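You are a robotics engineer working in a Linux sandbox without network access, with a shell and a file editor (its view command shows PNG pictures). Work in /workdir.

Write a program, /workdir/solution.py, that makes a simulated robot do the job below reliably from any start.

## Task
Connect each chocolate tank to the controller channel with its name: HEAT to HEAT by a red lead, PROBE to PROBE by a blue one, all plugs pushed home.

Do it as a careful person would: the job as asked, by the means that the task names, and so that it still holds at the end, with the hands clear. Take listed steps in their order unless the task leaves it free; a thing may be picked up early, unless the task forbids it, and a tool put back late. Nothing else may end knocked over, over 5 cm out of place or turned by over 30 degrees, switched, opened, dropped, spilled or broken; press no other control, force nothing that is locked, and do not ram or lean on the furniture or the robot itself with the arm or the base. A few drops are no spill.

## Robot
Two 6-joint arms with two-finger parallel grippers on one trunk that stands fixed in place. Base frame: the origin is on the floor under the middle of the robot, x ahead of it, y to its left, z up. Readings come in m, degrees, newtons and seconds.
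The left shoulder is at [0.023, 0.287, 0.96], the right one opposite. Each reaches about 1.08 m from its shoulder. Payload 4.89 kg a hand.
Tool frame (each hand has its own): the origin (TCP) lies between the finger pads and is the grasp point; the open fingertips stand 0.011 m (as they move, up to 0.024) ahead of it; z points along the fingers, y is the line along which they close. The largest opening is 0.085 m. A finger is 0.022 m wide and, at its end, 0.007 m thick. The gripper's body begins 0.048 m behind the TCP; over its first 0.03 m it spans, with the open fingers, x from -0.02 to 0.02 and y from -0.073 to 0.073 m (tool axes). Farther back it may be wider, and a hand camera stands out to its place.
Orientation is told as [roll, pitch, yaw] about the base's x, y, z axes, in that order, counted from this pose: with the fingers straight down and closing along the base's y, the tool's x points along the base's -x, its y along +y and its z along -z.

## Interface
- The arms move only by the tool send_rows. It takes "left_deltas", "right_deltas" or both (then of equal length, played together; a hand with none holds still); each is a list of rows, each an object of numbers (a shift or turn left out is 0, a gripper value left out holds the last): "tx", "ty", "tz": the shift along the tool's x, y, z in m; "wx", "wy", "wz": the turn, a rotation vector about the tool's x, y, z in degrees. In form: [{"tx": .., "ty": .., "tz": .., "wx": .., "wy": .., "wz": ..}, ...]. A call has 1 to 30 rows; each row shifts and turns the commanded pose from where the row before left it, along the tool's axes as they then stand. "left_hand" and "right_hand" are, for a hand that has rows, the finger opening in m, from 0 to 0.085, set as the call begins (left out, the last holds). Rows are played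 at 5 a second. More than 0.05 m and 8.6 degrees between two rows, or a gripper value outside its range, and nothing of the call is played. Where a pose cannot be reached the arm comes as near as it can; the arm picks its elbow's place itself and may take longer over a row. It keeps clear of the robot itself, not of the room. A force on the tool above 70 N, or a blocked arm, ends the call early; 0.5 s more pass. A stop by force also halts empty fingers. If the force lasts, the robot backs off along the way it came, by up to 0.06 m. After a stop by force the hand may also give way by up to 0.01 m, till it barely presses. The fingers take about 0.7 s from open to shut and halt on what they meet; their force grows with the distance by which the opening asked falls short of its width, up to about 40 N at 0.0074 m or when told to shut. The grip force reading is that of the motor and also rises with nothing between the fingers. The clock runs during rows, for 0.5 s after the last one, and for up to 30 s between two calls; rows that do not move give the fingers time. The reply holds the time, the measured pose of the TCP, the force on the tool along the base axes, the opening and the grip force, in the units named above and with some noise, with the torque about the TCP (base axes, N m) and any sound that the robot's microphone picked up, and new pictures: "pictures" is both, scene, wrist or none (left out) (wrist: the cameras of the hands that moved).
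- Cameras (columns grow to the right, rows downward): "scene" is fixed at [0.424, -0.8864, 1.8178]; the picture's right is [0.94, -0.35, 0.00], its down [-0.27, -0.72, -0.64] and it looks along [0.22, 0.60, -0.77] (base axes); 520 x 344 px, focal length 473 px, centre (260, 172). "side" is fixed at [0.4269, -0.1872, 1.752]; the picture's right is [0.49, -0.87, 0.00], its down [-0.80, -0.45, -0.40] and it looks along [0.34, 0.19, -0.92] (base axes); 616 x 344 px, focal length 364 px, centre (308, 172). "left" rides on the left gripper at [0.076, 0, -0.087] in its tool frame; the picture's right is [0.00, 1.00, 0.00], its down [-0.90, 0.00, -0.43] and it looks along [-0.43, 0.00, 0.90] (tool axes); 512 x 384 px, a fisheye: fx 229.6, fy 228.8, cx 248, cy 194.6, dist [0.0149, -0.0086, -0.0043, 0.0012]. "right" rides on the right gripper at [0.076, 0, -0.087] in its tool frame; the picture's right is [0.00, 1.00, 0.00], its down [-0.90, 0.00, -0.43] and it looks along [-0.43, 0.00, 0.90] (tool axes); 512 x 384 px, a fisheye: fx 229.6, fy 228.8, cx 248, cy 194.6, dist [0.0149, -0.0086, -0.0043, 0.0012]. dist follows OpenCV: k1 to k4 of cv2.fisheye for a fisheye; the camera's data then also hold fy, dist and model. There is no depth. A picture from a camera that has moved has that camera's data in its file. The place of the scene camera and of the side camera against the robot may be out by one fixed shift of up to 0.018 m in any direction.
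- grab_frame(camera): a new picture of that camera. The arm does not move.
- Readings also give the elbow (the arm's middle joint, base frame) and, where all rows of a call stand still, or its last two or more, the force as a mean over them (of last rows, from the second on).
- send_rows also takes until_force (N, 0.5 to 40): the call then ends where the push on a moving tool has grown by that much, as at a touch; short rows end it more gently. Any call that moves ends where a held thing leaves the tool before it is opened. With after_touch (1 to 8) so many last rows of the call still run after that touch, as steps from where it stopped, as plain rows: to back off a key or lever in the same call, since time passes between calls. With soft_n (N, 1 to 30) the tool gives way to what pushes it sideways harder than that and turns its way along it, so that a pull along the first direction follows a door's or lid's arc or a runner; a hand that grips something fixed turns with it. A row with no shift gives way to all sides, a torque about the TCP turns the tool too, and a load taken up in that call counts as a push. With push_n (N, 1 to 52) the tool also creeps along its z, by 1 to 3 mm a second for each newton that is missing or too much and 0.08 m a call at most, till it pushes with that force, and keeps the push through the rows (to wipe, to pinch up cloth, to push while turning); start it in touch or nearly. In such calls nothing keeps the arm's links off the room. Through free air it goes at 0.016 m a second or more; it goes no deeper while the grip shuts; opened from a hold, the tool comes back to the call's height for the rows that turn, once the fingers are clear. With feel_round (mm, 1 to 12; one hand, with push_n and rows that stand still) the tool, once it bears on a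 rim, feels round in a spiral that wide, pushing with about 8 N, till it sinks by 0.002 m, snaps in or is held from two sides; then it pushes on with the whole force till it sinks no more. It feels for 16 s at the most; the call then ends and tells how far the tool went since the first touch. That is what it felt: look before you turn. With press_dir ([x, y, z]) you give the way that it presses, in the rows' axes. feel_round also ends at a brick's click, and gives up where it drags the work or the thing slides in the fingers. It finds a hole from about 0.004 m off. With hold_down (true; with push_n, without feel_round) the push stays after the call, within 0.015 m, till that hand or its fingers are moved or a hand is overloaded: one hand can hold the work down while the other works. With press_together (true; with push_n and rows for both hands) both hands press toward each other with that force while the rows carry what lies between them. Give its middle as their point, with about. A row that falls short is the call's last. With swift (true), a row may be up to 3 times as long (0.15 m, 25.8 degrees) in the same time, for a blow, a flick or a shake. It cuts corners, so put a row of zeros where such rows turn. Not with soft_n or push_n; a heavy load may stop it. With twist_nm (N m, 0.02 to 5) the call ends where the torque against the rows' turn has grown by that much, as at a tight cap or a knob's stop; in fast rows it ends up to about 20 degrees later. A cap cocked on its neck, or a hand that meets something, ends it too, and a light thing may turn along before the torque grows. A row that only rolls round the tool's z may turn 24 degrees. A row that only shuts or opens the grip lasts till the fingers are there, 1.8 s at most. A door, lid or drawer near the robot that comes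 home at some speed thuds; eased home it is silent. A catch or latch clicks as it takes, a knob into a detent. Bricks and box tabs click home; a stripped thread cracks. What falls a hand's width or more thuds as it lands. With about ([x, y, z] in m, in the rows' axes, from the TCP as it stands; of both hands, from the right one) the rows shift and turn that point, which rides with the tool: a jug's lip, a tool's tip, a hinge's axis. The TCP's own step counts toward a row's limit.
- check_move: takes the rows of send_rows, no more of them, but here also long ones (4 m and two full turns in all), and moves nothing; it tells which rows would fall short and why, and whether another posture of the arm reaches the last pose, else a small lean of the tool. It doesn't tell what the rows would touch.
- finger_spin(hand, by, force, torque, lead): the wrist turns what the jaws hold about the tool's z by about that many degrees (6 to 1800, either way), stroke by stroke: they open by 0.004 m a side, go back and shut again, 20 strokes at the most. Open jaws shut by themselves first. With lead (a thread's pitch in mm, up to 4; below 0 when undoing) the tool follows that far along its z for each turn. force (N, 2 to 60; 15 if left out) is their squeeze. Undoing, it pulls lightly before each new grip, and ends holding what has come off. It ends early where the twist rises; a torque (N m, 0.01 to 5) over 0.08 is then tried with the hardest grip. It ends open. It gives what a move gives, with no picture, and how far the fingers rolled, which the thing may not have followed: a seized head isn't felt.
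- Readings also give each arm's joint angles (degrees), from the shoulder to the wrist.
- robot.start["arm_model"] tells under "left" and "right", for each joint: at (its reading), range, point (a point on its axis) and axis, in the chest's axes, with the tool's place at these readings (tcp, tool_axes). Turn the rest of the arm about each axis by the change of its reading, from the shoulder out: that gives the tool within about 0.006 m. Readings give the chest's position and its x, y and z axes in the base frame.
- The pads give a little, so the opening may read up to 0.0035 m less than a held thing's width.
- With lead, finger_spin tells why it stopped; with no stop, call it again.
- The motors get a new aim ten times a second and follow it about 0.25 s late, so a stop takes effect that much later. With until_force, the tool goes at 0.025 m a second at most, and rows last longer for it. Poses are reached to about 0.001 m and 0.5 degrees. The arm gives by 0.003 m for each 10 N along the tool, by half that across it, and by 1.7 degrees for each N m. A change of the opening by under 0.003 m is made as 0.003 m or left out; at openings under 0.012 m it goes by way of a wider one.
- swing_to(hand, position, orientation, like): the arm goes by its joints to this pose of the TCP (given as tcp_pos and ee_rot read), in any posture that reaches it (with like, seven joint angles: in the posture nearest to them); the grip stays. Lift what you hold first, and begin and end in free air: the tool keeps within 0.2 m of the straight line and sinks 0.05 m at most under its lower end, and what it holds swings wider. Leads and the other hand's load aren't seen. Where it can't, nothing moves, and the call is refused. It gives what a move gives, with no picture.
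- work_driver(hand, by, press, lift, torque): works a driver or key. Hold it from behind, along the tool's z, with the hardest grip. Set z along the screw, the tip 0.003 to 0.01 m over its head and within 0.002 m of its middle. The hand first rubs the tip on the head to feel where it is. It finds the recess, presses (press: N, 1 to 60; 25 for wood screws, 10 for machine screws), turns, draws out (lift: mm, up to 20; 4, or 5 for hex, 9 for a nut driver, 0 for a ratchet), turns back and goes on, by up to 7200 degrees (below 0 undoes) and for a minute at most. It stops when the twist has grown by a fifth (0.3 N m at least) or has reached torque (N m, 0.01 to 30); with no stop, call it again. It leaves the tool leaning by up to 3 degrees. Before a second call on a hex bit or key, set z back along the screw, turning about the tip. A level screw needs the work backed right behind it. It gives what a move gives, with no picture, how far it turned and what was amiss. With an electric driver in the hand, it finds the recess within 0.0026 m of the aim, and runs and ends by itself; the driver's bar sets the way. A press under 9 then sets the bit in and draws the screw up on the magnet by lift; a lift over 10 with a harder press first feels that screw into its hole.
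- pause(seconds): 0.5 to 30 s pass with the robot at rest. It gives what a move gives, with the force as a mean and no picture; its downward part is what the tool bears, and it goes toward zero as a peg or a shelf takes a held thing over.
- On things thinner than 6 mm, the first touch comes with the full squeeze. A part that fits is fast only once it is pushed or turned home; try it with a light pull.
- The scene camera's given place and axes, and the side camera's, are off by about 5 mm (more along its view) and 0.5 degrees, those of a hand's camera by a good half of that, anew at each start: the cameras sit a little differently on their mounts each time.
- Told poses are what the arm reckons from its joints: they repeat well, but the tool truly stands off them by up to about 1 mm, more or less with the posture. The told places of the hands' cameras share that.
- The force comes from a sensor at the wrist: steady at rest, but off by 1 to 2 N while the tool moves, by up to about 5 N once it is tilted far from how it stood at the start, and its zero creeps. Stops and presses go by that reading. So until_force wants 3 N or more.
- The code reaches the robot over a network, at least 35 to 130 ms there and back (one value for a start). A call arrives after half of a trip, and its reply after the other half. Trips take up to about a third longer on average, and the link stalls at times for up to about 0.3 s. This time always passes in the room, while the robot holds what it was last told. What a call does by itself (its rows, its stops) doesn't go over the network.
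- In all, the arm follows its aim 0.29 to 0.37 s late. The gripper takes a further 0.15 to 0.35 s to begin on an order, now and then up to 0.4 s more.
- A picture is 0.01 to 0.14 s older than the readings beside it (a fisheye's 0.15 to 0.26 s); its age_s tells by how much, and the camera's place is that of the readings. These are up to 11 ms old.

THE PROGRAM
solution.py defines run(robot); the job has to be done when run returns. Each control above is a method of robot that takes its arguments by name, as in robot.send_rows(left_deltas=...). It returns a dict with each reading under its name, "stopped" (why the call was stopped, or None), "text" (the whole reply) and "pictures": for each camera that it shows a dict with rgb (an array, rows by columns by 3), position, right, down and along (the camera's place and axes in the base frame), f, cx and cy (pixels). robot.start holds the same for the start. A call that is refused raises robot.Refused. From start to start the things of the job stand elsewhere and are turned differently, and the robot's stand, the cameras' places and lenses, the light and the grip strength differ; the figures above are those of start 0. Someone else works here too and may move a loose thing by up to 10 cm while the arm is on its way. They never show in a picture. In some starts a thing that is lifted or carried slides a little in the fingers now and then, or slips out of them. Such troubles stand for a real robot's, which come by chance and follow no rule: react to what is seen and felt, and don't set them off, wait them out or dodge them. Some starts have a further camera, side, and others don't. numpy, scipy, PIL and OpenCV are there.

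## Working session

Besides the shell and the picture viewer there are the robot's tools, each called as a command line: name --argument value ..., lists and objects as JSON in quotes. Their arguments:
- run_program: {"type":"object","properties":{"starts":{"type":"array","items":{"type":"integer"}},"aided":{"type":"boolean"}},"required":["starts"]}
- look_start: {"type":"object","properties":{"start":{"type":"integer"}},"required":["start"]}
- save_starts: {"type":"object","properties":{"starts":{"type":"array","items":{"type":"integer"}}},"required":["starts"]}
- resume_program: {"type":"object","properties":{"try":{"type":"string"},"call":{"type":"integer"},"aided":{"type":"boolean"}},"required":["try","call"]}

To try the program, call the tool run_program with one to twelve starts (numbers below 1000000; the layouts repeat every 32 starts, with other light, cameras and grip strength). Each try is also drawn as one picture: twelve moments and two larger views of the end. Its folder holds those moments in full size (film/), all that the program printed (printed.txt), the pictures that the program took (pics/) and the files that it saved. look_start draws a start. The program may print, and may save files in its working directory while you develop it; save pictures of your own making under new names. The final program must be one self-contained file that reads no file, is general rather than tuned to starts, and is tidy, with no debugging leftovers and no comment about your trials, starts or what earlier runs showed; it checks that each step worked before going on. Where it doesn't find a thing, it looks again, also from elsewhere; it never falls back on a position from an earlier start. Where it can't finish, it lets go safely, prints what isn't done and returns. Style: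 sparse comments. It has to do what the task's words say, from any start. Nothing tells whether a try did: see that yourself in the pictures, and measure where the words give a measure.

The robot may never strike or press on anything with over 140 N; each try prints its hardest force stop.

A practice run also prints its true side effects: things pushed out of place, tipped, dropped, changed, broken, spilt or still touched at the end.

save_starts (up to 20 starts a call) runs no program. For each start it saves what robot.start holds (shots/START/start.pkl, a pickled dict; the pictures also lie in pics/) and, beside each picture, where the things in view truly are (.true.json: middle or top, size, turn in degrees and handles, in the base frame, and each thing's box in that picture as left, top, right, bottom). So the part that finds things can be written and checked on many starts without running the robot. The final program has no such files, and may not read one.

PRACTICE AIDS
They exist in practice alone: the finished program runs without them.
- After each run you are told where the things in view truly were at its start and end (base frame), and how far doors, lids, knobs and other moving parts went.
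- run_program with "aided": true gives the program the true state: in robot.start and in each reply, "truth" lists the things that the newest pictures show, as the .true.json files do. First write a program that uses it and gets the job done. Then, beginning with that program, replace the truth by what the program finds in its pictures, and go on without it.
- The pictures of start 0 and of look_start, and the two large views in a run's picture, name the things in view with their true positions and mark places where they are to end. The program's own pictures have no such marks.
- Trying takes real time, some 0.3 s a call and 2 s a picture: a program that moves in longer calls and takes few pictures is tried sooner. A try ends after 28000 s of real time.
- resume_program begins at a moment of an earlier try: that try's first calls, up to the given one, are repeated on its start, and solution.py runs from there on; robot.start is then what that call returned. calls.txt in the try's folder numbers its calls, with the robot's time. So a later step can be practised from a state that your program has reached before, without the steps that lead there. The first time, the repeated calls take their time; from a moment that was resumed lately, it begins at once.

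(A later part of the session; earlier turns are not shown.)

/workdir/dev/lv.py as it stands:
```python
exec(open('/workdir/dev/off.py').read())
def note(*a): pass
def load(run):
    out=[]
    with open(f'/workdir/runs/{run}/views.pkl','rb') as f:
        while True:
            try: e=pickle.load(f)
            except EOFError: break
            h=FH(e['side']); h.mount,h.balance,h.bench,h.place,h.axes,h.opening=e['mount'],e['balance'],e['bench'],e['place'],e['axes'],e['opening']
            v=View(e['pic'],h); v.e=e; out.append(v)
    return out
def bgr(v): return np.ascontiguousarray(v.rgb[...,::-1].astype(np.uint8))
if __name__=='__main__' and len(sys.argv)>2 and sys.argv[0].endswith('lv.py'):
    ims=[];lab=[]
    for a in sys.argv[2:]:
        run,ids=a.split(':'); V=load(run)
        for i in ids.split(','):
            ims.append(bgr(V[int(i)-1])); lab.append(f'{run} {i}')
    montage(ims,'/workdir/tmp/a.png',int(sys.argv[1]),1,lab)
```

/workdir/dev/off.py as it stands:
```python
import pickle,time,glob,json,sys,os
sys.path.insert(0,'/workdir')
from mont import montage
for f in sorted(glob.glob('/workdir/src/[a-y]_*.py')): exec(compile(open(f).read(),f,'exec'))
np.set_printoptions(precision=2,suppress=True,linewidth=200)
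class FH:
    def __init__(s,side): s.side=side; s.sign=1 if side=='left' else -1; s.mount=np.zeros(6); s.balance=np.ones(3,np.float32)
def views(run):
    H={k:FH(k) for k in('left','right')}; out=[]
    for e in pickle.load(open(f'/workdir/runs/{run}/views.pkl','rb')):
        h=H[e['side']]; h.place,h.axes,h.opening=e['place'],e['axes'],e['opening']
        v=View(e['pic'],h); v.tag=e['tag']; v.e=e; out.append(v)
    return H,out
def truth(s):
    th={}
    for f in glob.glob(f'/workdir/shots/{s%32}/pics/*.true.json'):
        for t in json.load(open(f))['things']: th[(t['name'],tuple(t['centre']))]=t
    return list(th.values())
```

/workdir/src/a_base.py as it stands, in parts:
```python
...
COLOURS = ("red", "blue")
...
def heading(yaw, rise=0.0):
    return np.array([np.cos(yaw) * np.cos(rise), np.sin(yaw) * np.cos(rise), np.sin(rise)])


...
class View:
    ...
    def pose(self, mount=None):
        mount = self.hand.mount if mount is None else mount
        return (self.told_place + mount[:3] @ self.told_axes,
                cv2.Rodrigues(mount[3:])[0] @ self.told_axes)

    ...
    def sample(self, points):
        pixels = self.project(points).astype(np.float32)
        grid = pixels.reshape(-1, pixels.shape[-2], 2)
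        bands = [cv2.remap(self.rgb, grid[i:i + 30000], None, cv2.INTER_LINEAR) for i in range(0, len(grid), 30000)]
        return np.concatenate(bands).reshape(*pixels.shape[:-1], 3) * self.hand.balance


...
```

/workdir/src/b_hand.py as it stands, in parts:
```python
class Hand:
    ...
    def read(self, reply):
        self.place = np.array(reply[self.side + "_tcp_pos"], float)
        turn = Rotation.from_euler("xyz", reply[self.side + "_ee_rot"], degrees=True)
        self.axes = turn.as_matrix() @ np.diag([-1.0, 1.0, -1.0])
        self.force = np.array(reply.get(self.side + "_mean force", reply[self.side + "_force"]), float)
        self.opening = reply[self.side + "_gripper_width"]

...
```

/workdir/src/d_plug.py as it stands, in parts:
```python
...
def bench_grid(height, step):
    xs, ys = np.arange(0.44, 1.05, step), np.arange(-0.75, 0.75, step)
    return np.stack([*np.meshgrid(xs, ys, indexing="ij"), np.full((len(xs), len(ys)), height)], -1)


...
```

View /workdir/tmp/a.png

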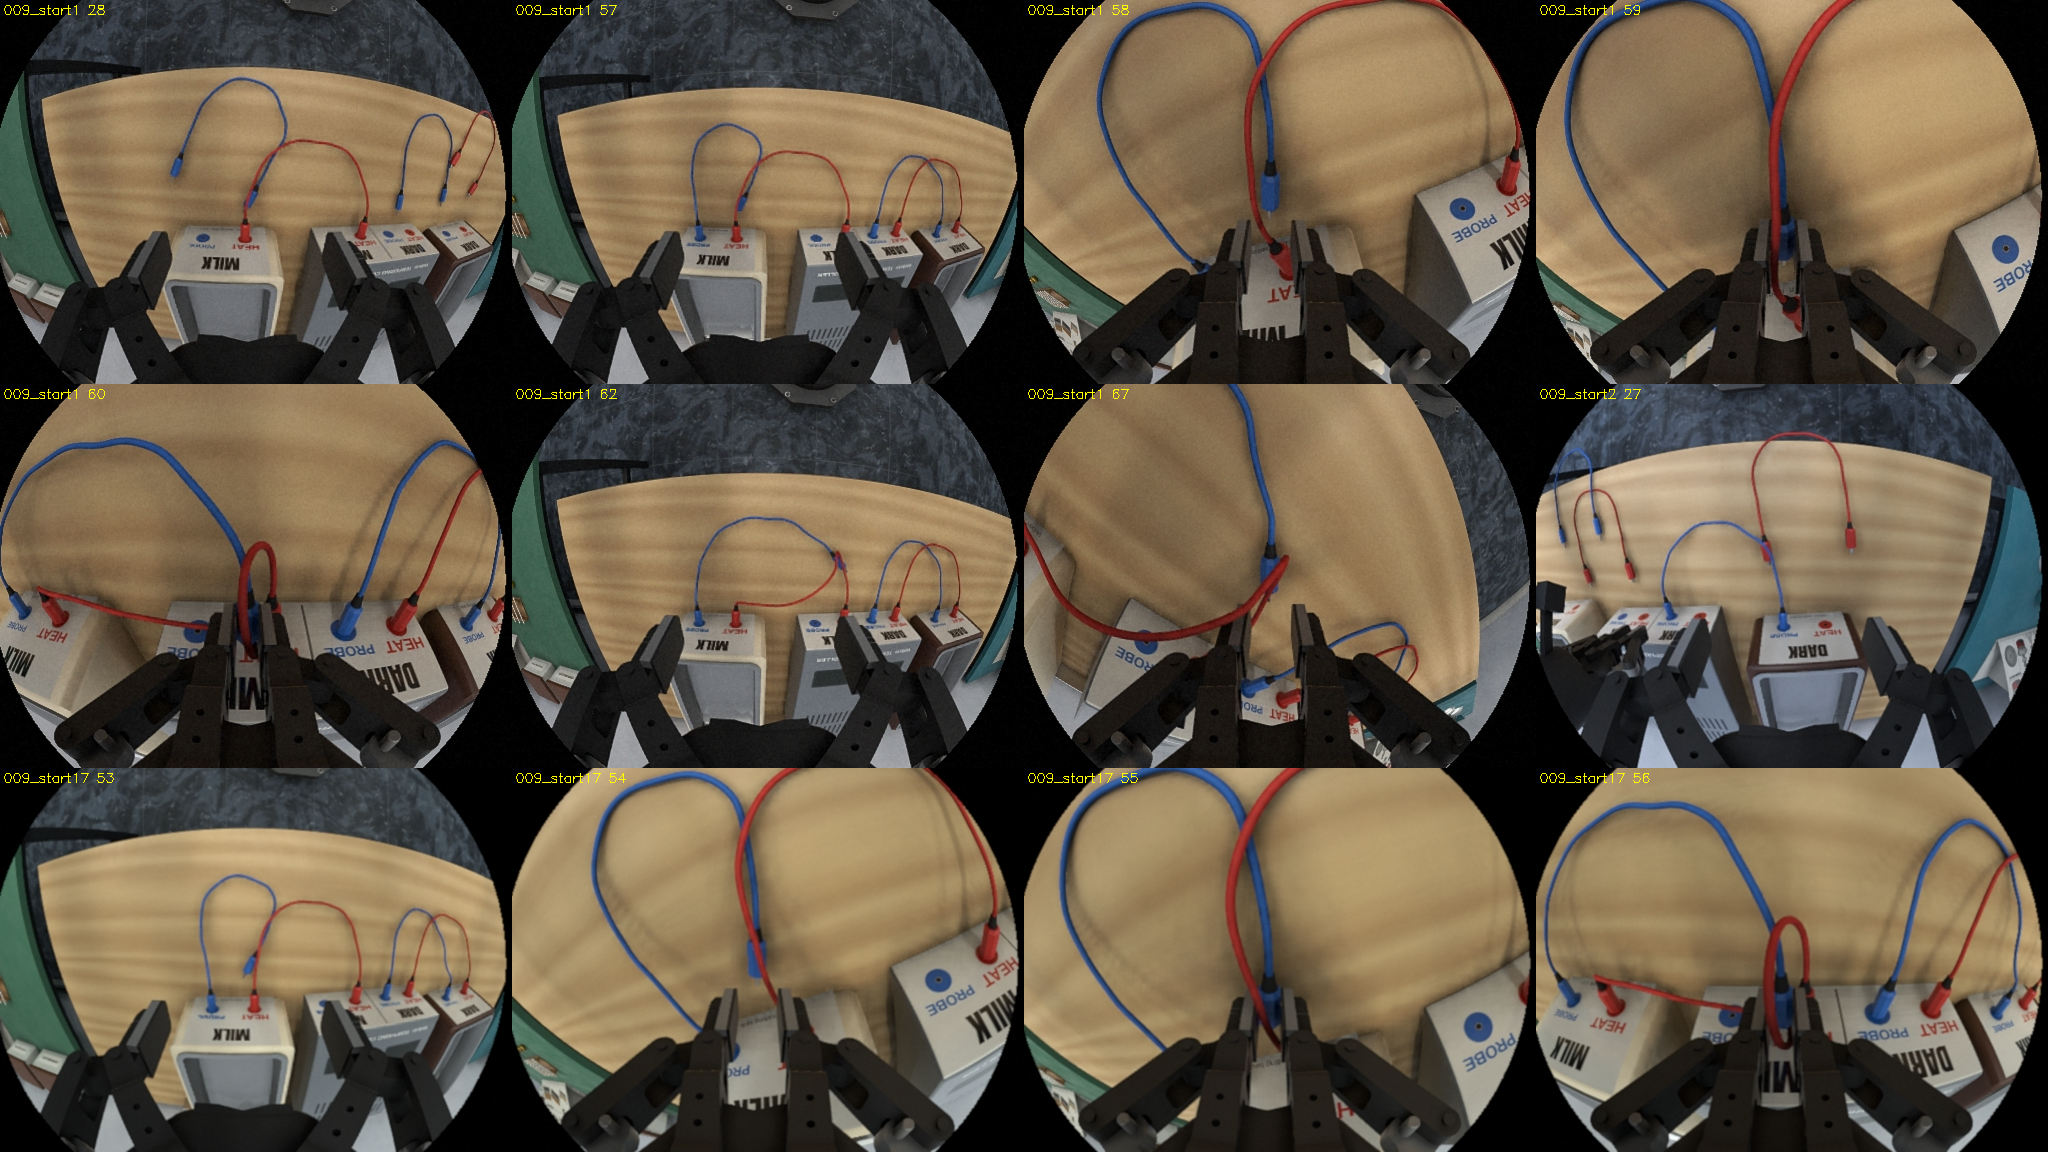

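```bash
cd /workdir && grep -h -e 'push' runs/009_start*/log.txt | awk '{print $4,$5}' | sort | uniq -c; grep -e 'not ' -e fail -e stopped -e short runs/009_start*/log.txt | cut -c1-160; grep -c resettle runs/009_start*/log.txt | tr '\n' ' '; grep -h names runs/009_start*/log.txt | cut -c1-120; grep -h ' cal ' runs/009_start*/log.txt | cut -c1-100
cat > dev/t6.py <<'EOF'
exec(open('/workdir/dev/lv.py').read())
import re
for s in [1,2,3,4,8,13,17,20]:
    V=load(f'009_start{s}')
    for v in V[16:18]:
        out=[]
        def uv(rgb):
            rgb=np.median(rgb.reshape(-1,3),0); S=rgb.sum()+18
            return np.array([rgb[0]-rgb[1],rgb[2]-rgb[1]])/S
        for c in COLOURS:
            P=[t for t in v.e['truth'] if t['name']==c+' plug']
            t=min(P,key=lambda t:np.linalg.norm(np.array(t['centre'])-v.pose()[0]))
            pts=np.array(t['centre'])+np.linspace(-0.008,0.008,9)[:,None]*heading(np.radians(t['yaw']+90))
            out.append(uv(v.sample(pts)))
        g=bench_grid(0.74,0.01)[16:36,45:105]; out.append(uv(v.sample(g)))
        g=bench_grid(0.74,0.01)[3:9,55:95]; out.append(uv(v.sample(g)))
        print(s,v.hand.side,*out,v.hand.balance)
EOF
python3 dev/t6.py
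```

```text
     60 0 0
runs/009_start1/log.txt:[60 632] gate fail Plug(colour='blue', nose=array([ 0.83, -0.09,  0.8 ]), yaw=np.float64(0.02709443627785514), rise=np.float64(0.0025256
runs/009_start17/log.txt:[56 587] gate fail Plug(colour='blue', nose=array([ 0.83, -0.05,  0.8 ]), yaw=np.float64(0.06347942307526097), rise=np.float64(-0.01132
runs/009_start4/log.txt:[31 287] gate fail Plug(colour='red', nose=array([ 0.82, -0.08,  0.8 ]), yaw=np.float64(0.014323128359337826), rise=np.float64(-0.019277
runs/009_start1/log.txt:0 runs/009_start13/log.txt:2 runs/009_start17/log.txt:1 runs/009_start2/log.txt:1 runs/009_start20/log.txt:1 runs/009_start3/log.txt:1 runs/009_start4/log.txt:1 runs/009_start8/log.txt:1 [16 88] names (np.float32(0.9615574), ((0, 1), (2, 3))) (np.float32(0.22451666), ((0, 3), (1, 2)))
[16 105] names (np.float32(0.9825944), ((0, 1), (2, 3))) (np.float32(0.24266556), ((0, 3), (1, 2)))
[16 92] names (np.float32(0.9697329), ((0, 1), (2, 3))) (np.float32(0.2634697), ((0, 2), (1, 3)))
[16 94] names (np.float32(0.9671625), ((0, 1), (2, 3))) (np.float32(0.28839147), ((0, 2), (1, 3)))
[16 97] names (np.float32(0.948395), ((0, 1), (2, 3))) (np.float32(0.24649863), ((0, 2), (1, 3)))
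[16 87] names (np.float32(0.9673457), ((0, 1), (2, 3))) (np.float32(0.24794026), ((0, 2), (1, 3)))
[16 102] names (np.float32(0.898509), ((0, 1), (2, 3))) (np.float32(0.2662349), ((0, 2), (1, 3)))
[16 105] names (np.float32(0.97556496), ((0, 1), (2, 3))) (np.float32(0.27924132), ((0, 2), (1, 3)))
[9 57] cal left 38 38 [7, 7, 7, 7] [-0.9  -2.06 -3.63  2.1  -2.1  -1.31] [[863.36 240.89 776.94]
[16 88] cal right 34 34 [6, 7, 7, 6] [ 0.17 -0.45  0.75 -2.26 -7.77  3.12] [[ 854.36  -77.87  776.78
[9 62] cal left 39 39 [7, 7, 7, 7] [2.22 0.75 2.32 3.61 0.24 4.53] [[859.47 324.41 776.84]
[16 105] cal right 39 39 [6, 7, 7, 7] [ 4.65 -1.69 -2.72 -4.33 -3.13 -0.43] [[ 871.93   14.1   775.8
[9 59] cal left 36 36 [7, 7, 7, 6] [1.36 0.55 1.37 5.77 1.34 0.24] [[862.95 289.46 776.58]
[16 92] cal right 40 40 [7, 7, 7, 7] [ 1.75 -1.62  0.13  4.31  1.77 -0.86] [[ 858.71  -31.49  776.67
[9 61] cal left 35 35 [7, 7, 7, 5] [-0.87 -2.4   2.25  6.93  0.16 -6.17] [[875.1  246.39 776.05]
[16 94] cal right 32 32 [6, 7, 4, 4] [ 1.76  0.03  0.02  5.79  1.07 -0.41] [[ 865.42  -83.06  776.18
[9 59] cal left 35 35 [7, 7, 7, 5] [-0.57  0.23  3.07  0.3   0.55  0.98] [[880.46 250.33 775.94]
[16 97] cal right 40 40 [7, 7, 7, 7] [ 0.13 -2.9   1.13 -1.11 -2.43 -1.51] [[ 857.99  -74.66  776.  
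[9 56] cal left 39 39 [7, 7, 7, 7] [ 2.83  1.29  1.27  7.06  0.69 -7.2 ] [[869.45 216.36 777.75]
[16 87] cal right 39 39 [7, 7, 7, 7] [-0.38 -0.12 -4.1   7.53  0.06  2.56] [[ 879.61  -81.68  776.71
[9 60] cal left 34 34 [6, 7, 7, 5] [ 2.51 -2.5  -7.12  2.49 -3.53  7.87] [[877.37 298.84 776.95]
[16 102] cal right 33 33 [5, 7, 7, 6] [-1.6   2.3   0.74  0.72  1.25  1.62] [[ 852.18  -37.62  775.8
[9 62] cal left 36 36 [6, 7, 7, 7] [ 2.15  2.59 -1.95 -6.35 -1.98  4.71] [[875.3  291.4  776.7 ]
[16 105] cal right 36 36 [7, 7, 7, 6] [ 0.36 -1.88  1.82  2.57 -1.49  1.86] [[ 869.4   -21.97  775.4
1 left [0.35 0.  ] [-0.13  0.25] [ 0.05 -0.07] [-0.04  0.06] [0.93 0.99 1.09]
1 right [ 0.39 -0.  ] [-0.12  0.25] [ 0.05 -0.07] [-0.04  0.05] [0.94 0.99 1.08]
2 left [0.37 0.  ] [-0.13  0.25] [ 0.05 -0.06] [-0.04  0.06] [1. 1. 1.]
2 right [0.38 0.  ] [-0.13  0.22] [ 0.05 -0.06] [-0.04  0.06] [1.01 1.   0.99]
3 left [ 0.38 -0.  ] [-0.14  0.24] [ 0.05 -0.07] [-0.04  0.05] [0.97 0.99 1.04]
3 right [0.33 0.01] [-0.13  0.24] [ 0.05 -0.06] [-0.04  0.05] [0.97 0.98 1.04]
4 left [0.35 0.  ] [-0.13  0.24] [ 0.05 -0.07] [-0.04  0.06] [0.99 0.98 1.03]
4 right [ 0.38 -0.  ] [-0.13  0.24] [ 0.05 -0.07] [-0.04  0.05] [0.99 0.98 1.03]
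8 left [ 0.37 -0.  ] [-0.14  0.25] [ 0.05 -0.07] [-0.04  0.04] [0.96 0.98 1.07]
8 right [ 0.39 -0.01] [-0.13  0.25] [ 0.05 -0.07] [-0.04  0.05] [0.97 0.97 1.06]
13 left [ 0.38 -0.01] [-0.1   0.19] [ 0.05 -0.07] [-0.04  0.06] [0.94 0.99 1.07]
13 right [0.36 0.  ] [-0.13  0.24] [ 0.04 -0.06] [-0.04  0.04] [0.96 0.99 1.05]
17 left [ 0.37 -0.  ] [-0.14  0.24] [ 0.05 -0.08] [-0.04  0.05] [0.93 0.98 1.11]
17 right [ 0.37 -0.  ] [-0.13  0.25] [ 0.05 -0.07] [-0.04  0.05] [0.95 0.98 1.07]
20 left [ 0.36 -0.  ] [-0.13  0.24] [ 0.05 -0.07] [-0.04  0.05] [0.94 0.98 1.08]
20 right [ 0.38 -0.  ] [-0.12  0.24] [ 0.05 -0.07] [-0.04  0.05] [0.97 0.98 1.05]
```

```bash
cd /workdir && grep -A3 -B6 'gate fail' runs/009_start4/log.txt | cut -c1-220; python3 dev/lv.py 4 009_start4:27,29,30,31,33,34 009_start20:17,18 009_start13:17,22,57,58
```

```text
[28 261] plugs [('b', 762, -245, -4), ('r', 715, 326, 27), ('b', 754, -374, -3), ('r', 807, 320, 55), ('r', 792, -3, 52), ('b', 810, 20, -32)] 6
[28 261] ORDER 4 red [ 0.79 -0.    0.75] 52.248 [0, 0, 0, 1, 0, 0]
[29 269] hover [ 1.03 -0.53 -0.81] -0.4267 0.8494 crowd 20 0 0
[29 274] touch True [-0.41 -0.66 -1.36]
[29 276] width 0.0149 [ 0.95 -0.04  0.7 ]
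[30 278] grip [-17.19  -0.13  26.17] [ 0.87  0.7  -0.07] [-0.45 -0.81] 0.7481
[31 287] gate fail Plug(colour='red', nose=array([ 0.82, -0.08,  0.8 ]), yaw=np.float64(0.014323128359337826), rise=np.float64(-0.019277833819282886)) None
[33 320] ways red [1273. 6583. 7557. 6271. 7245.  975.]
[33 321] ways blue [5587. 6750. 2695. 1802. 8080. 8238.]
[33 321] plugs [('b', 762, -245, -3), ('r', 715, 326, 27), ('b', 754, -374, -3), ('r', 751, -68, 35), ('r', 808, 320, 54), ('b', 810, 20, -32)] 6
```

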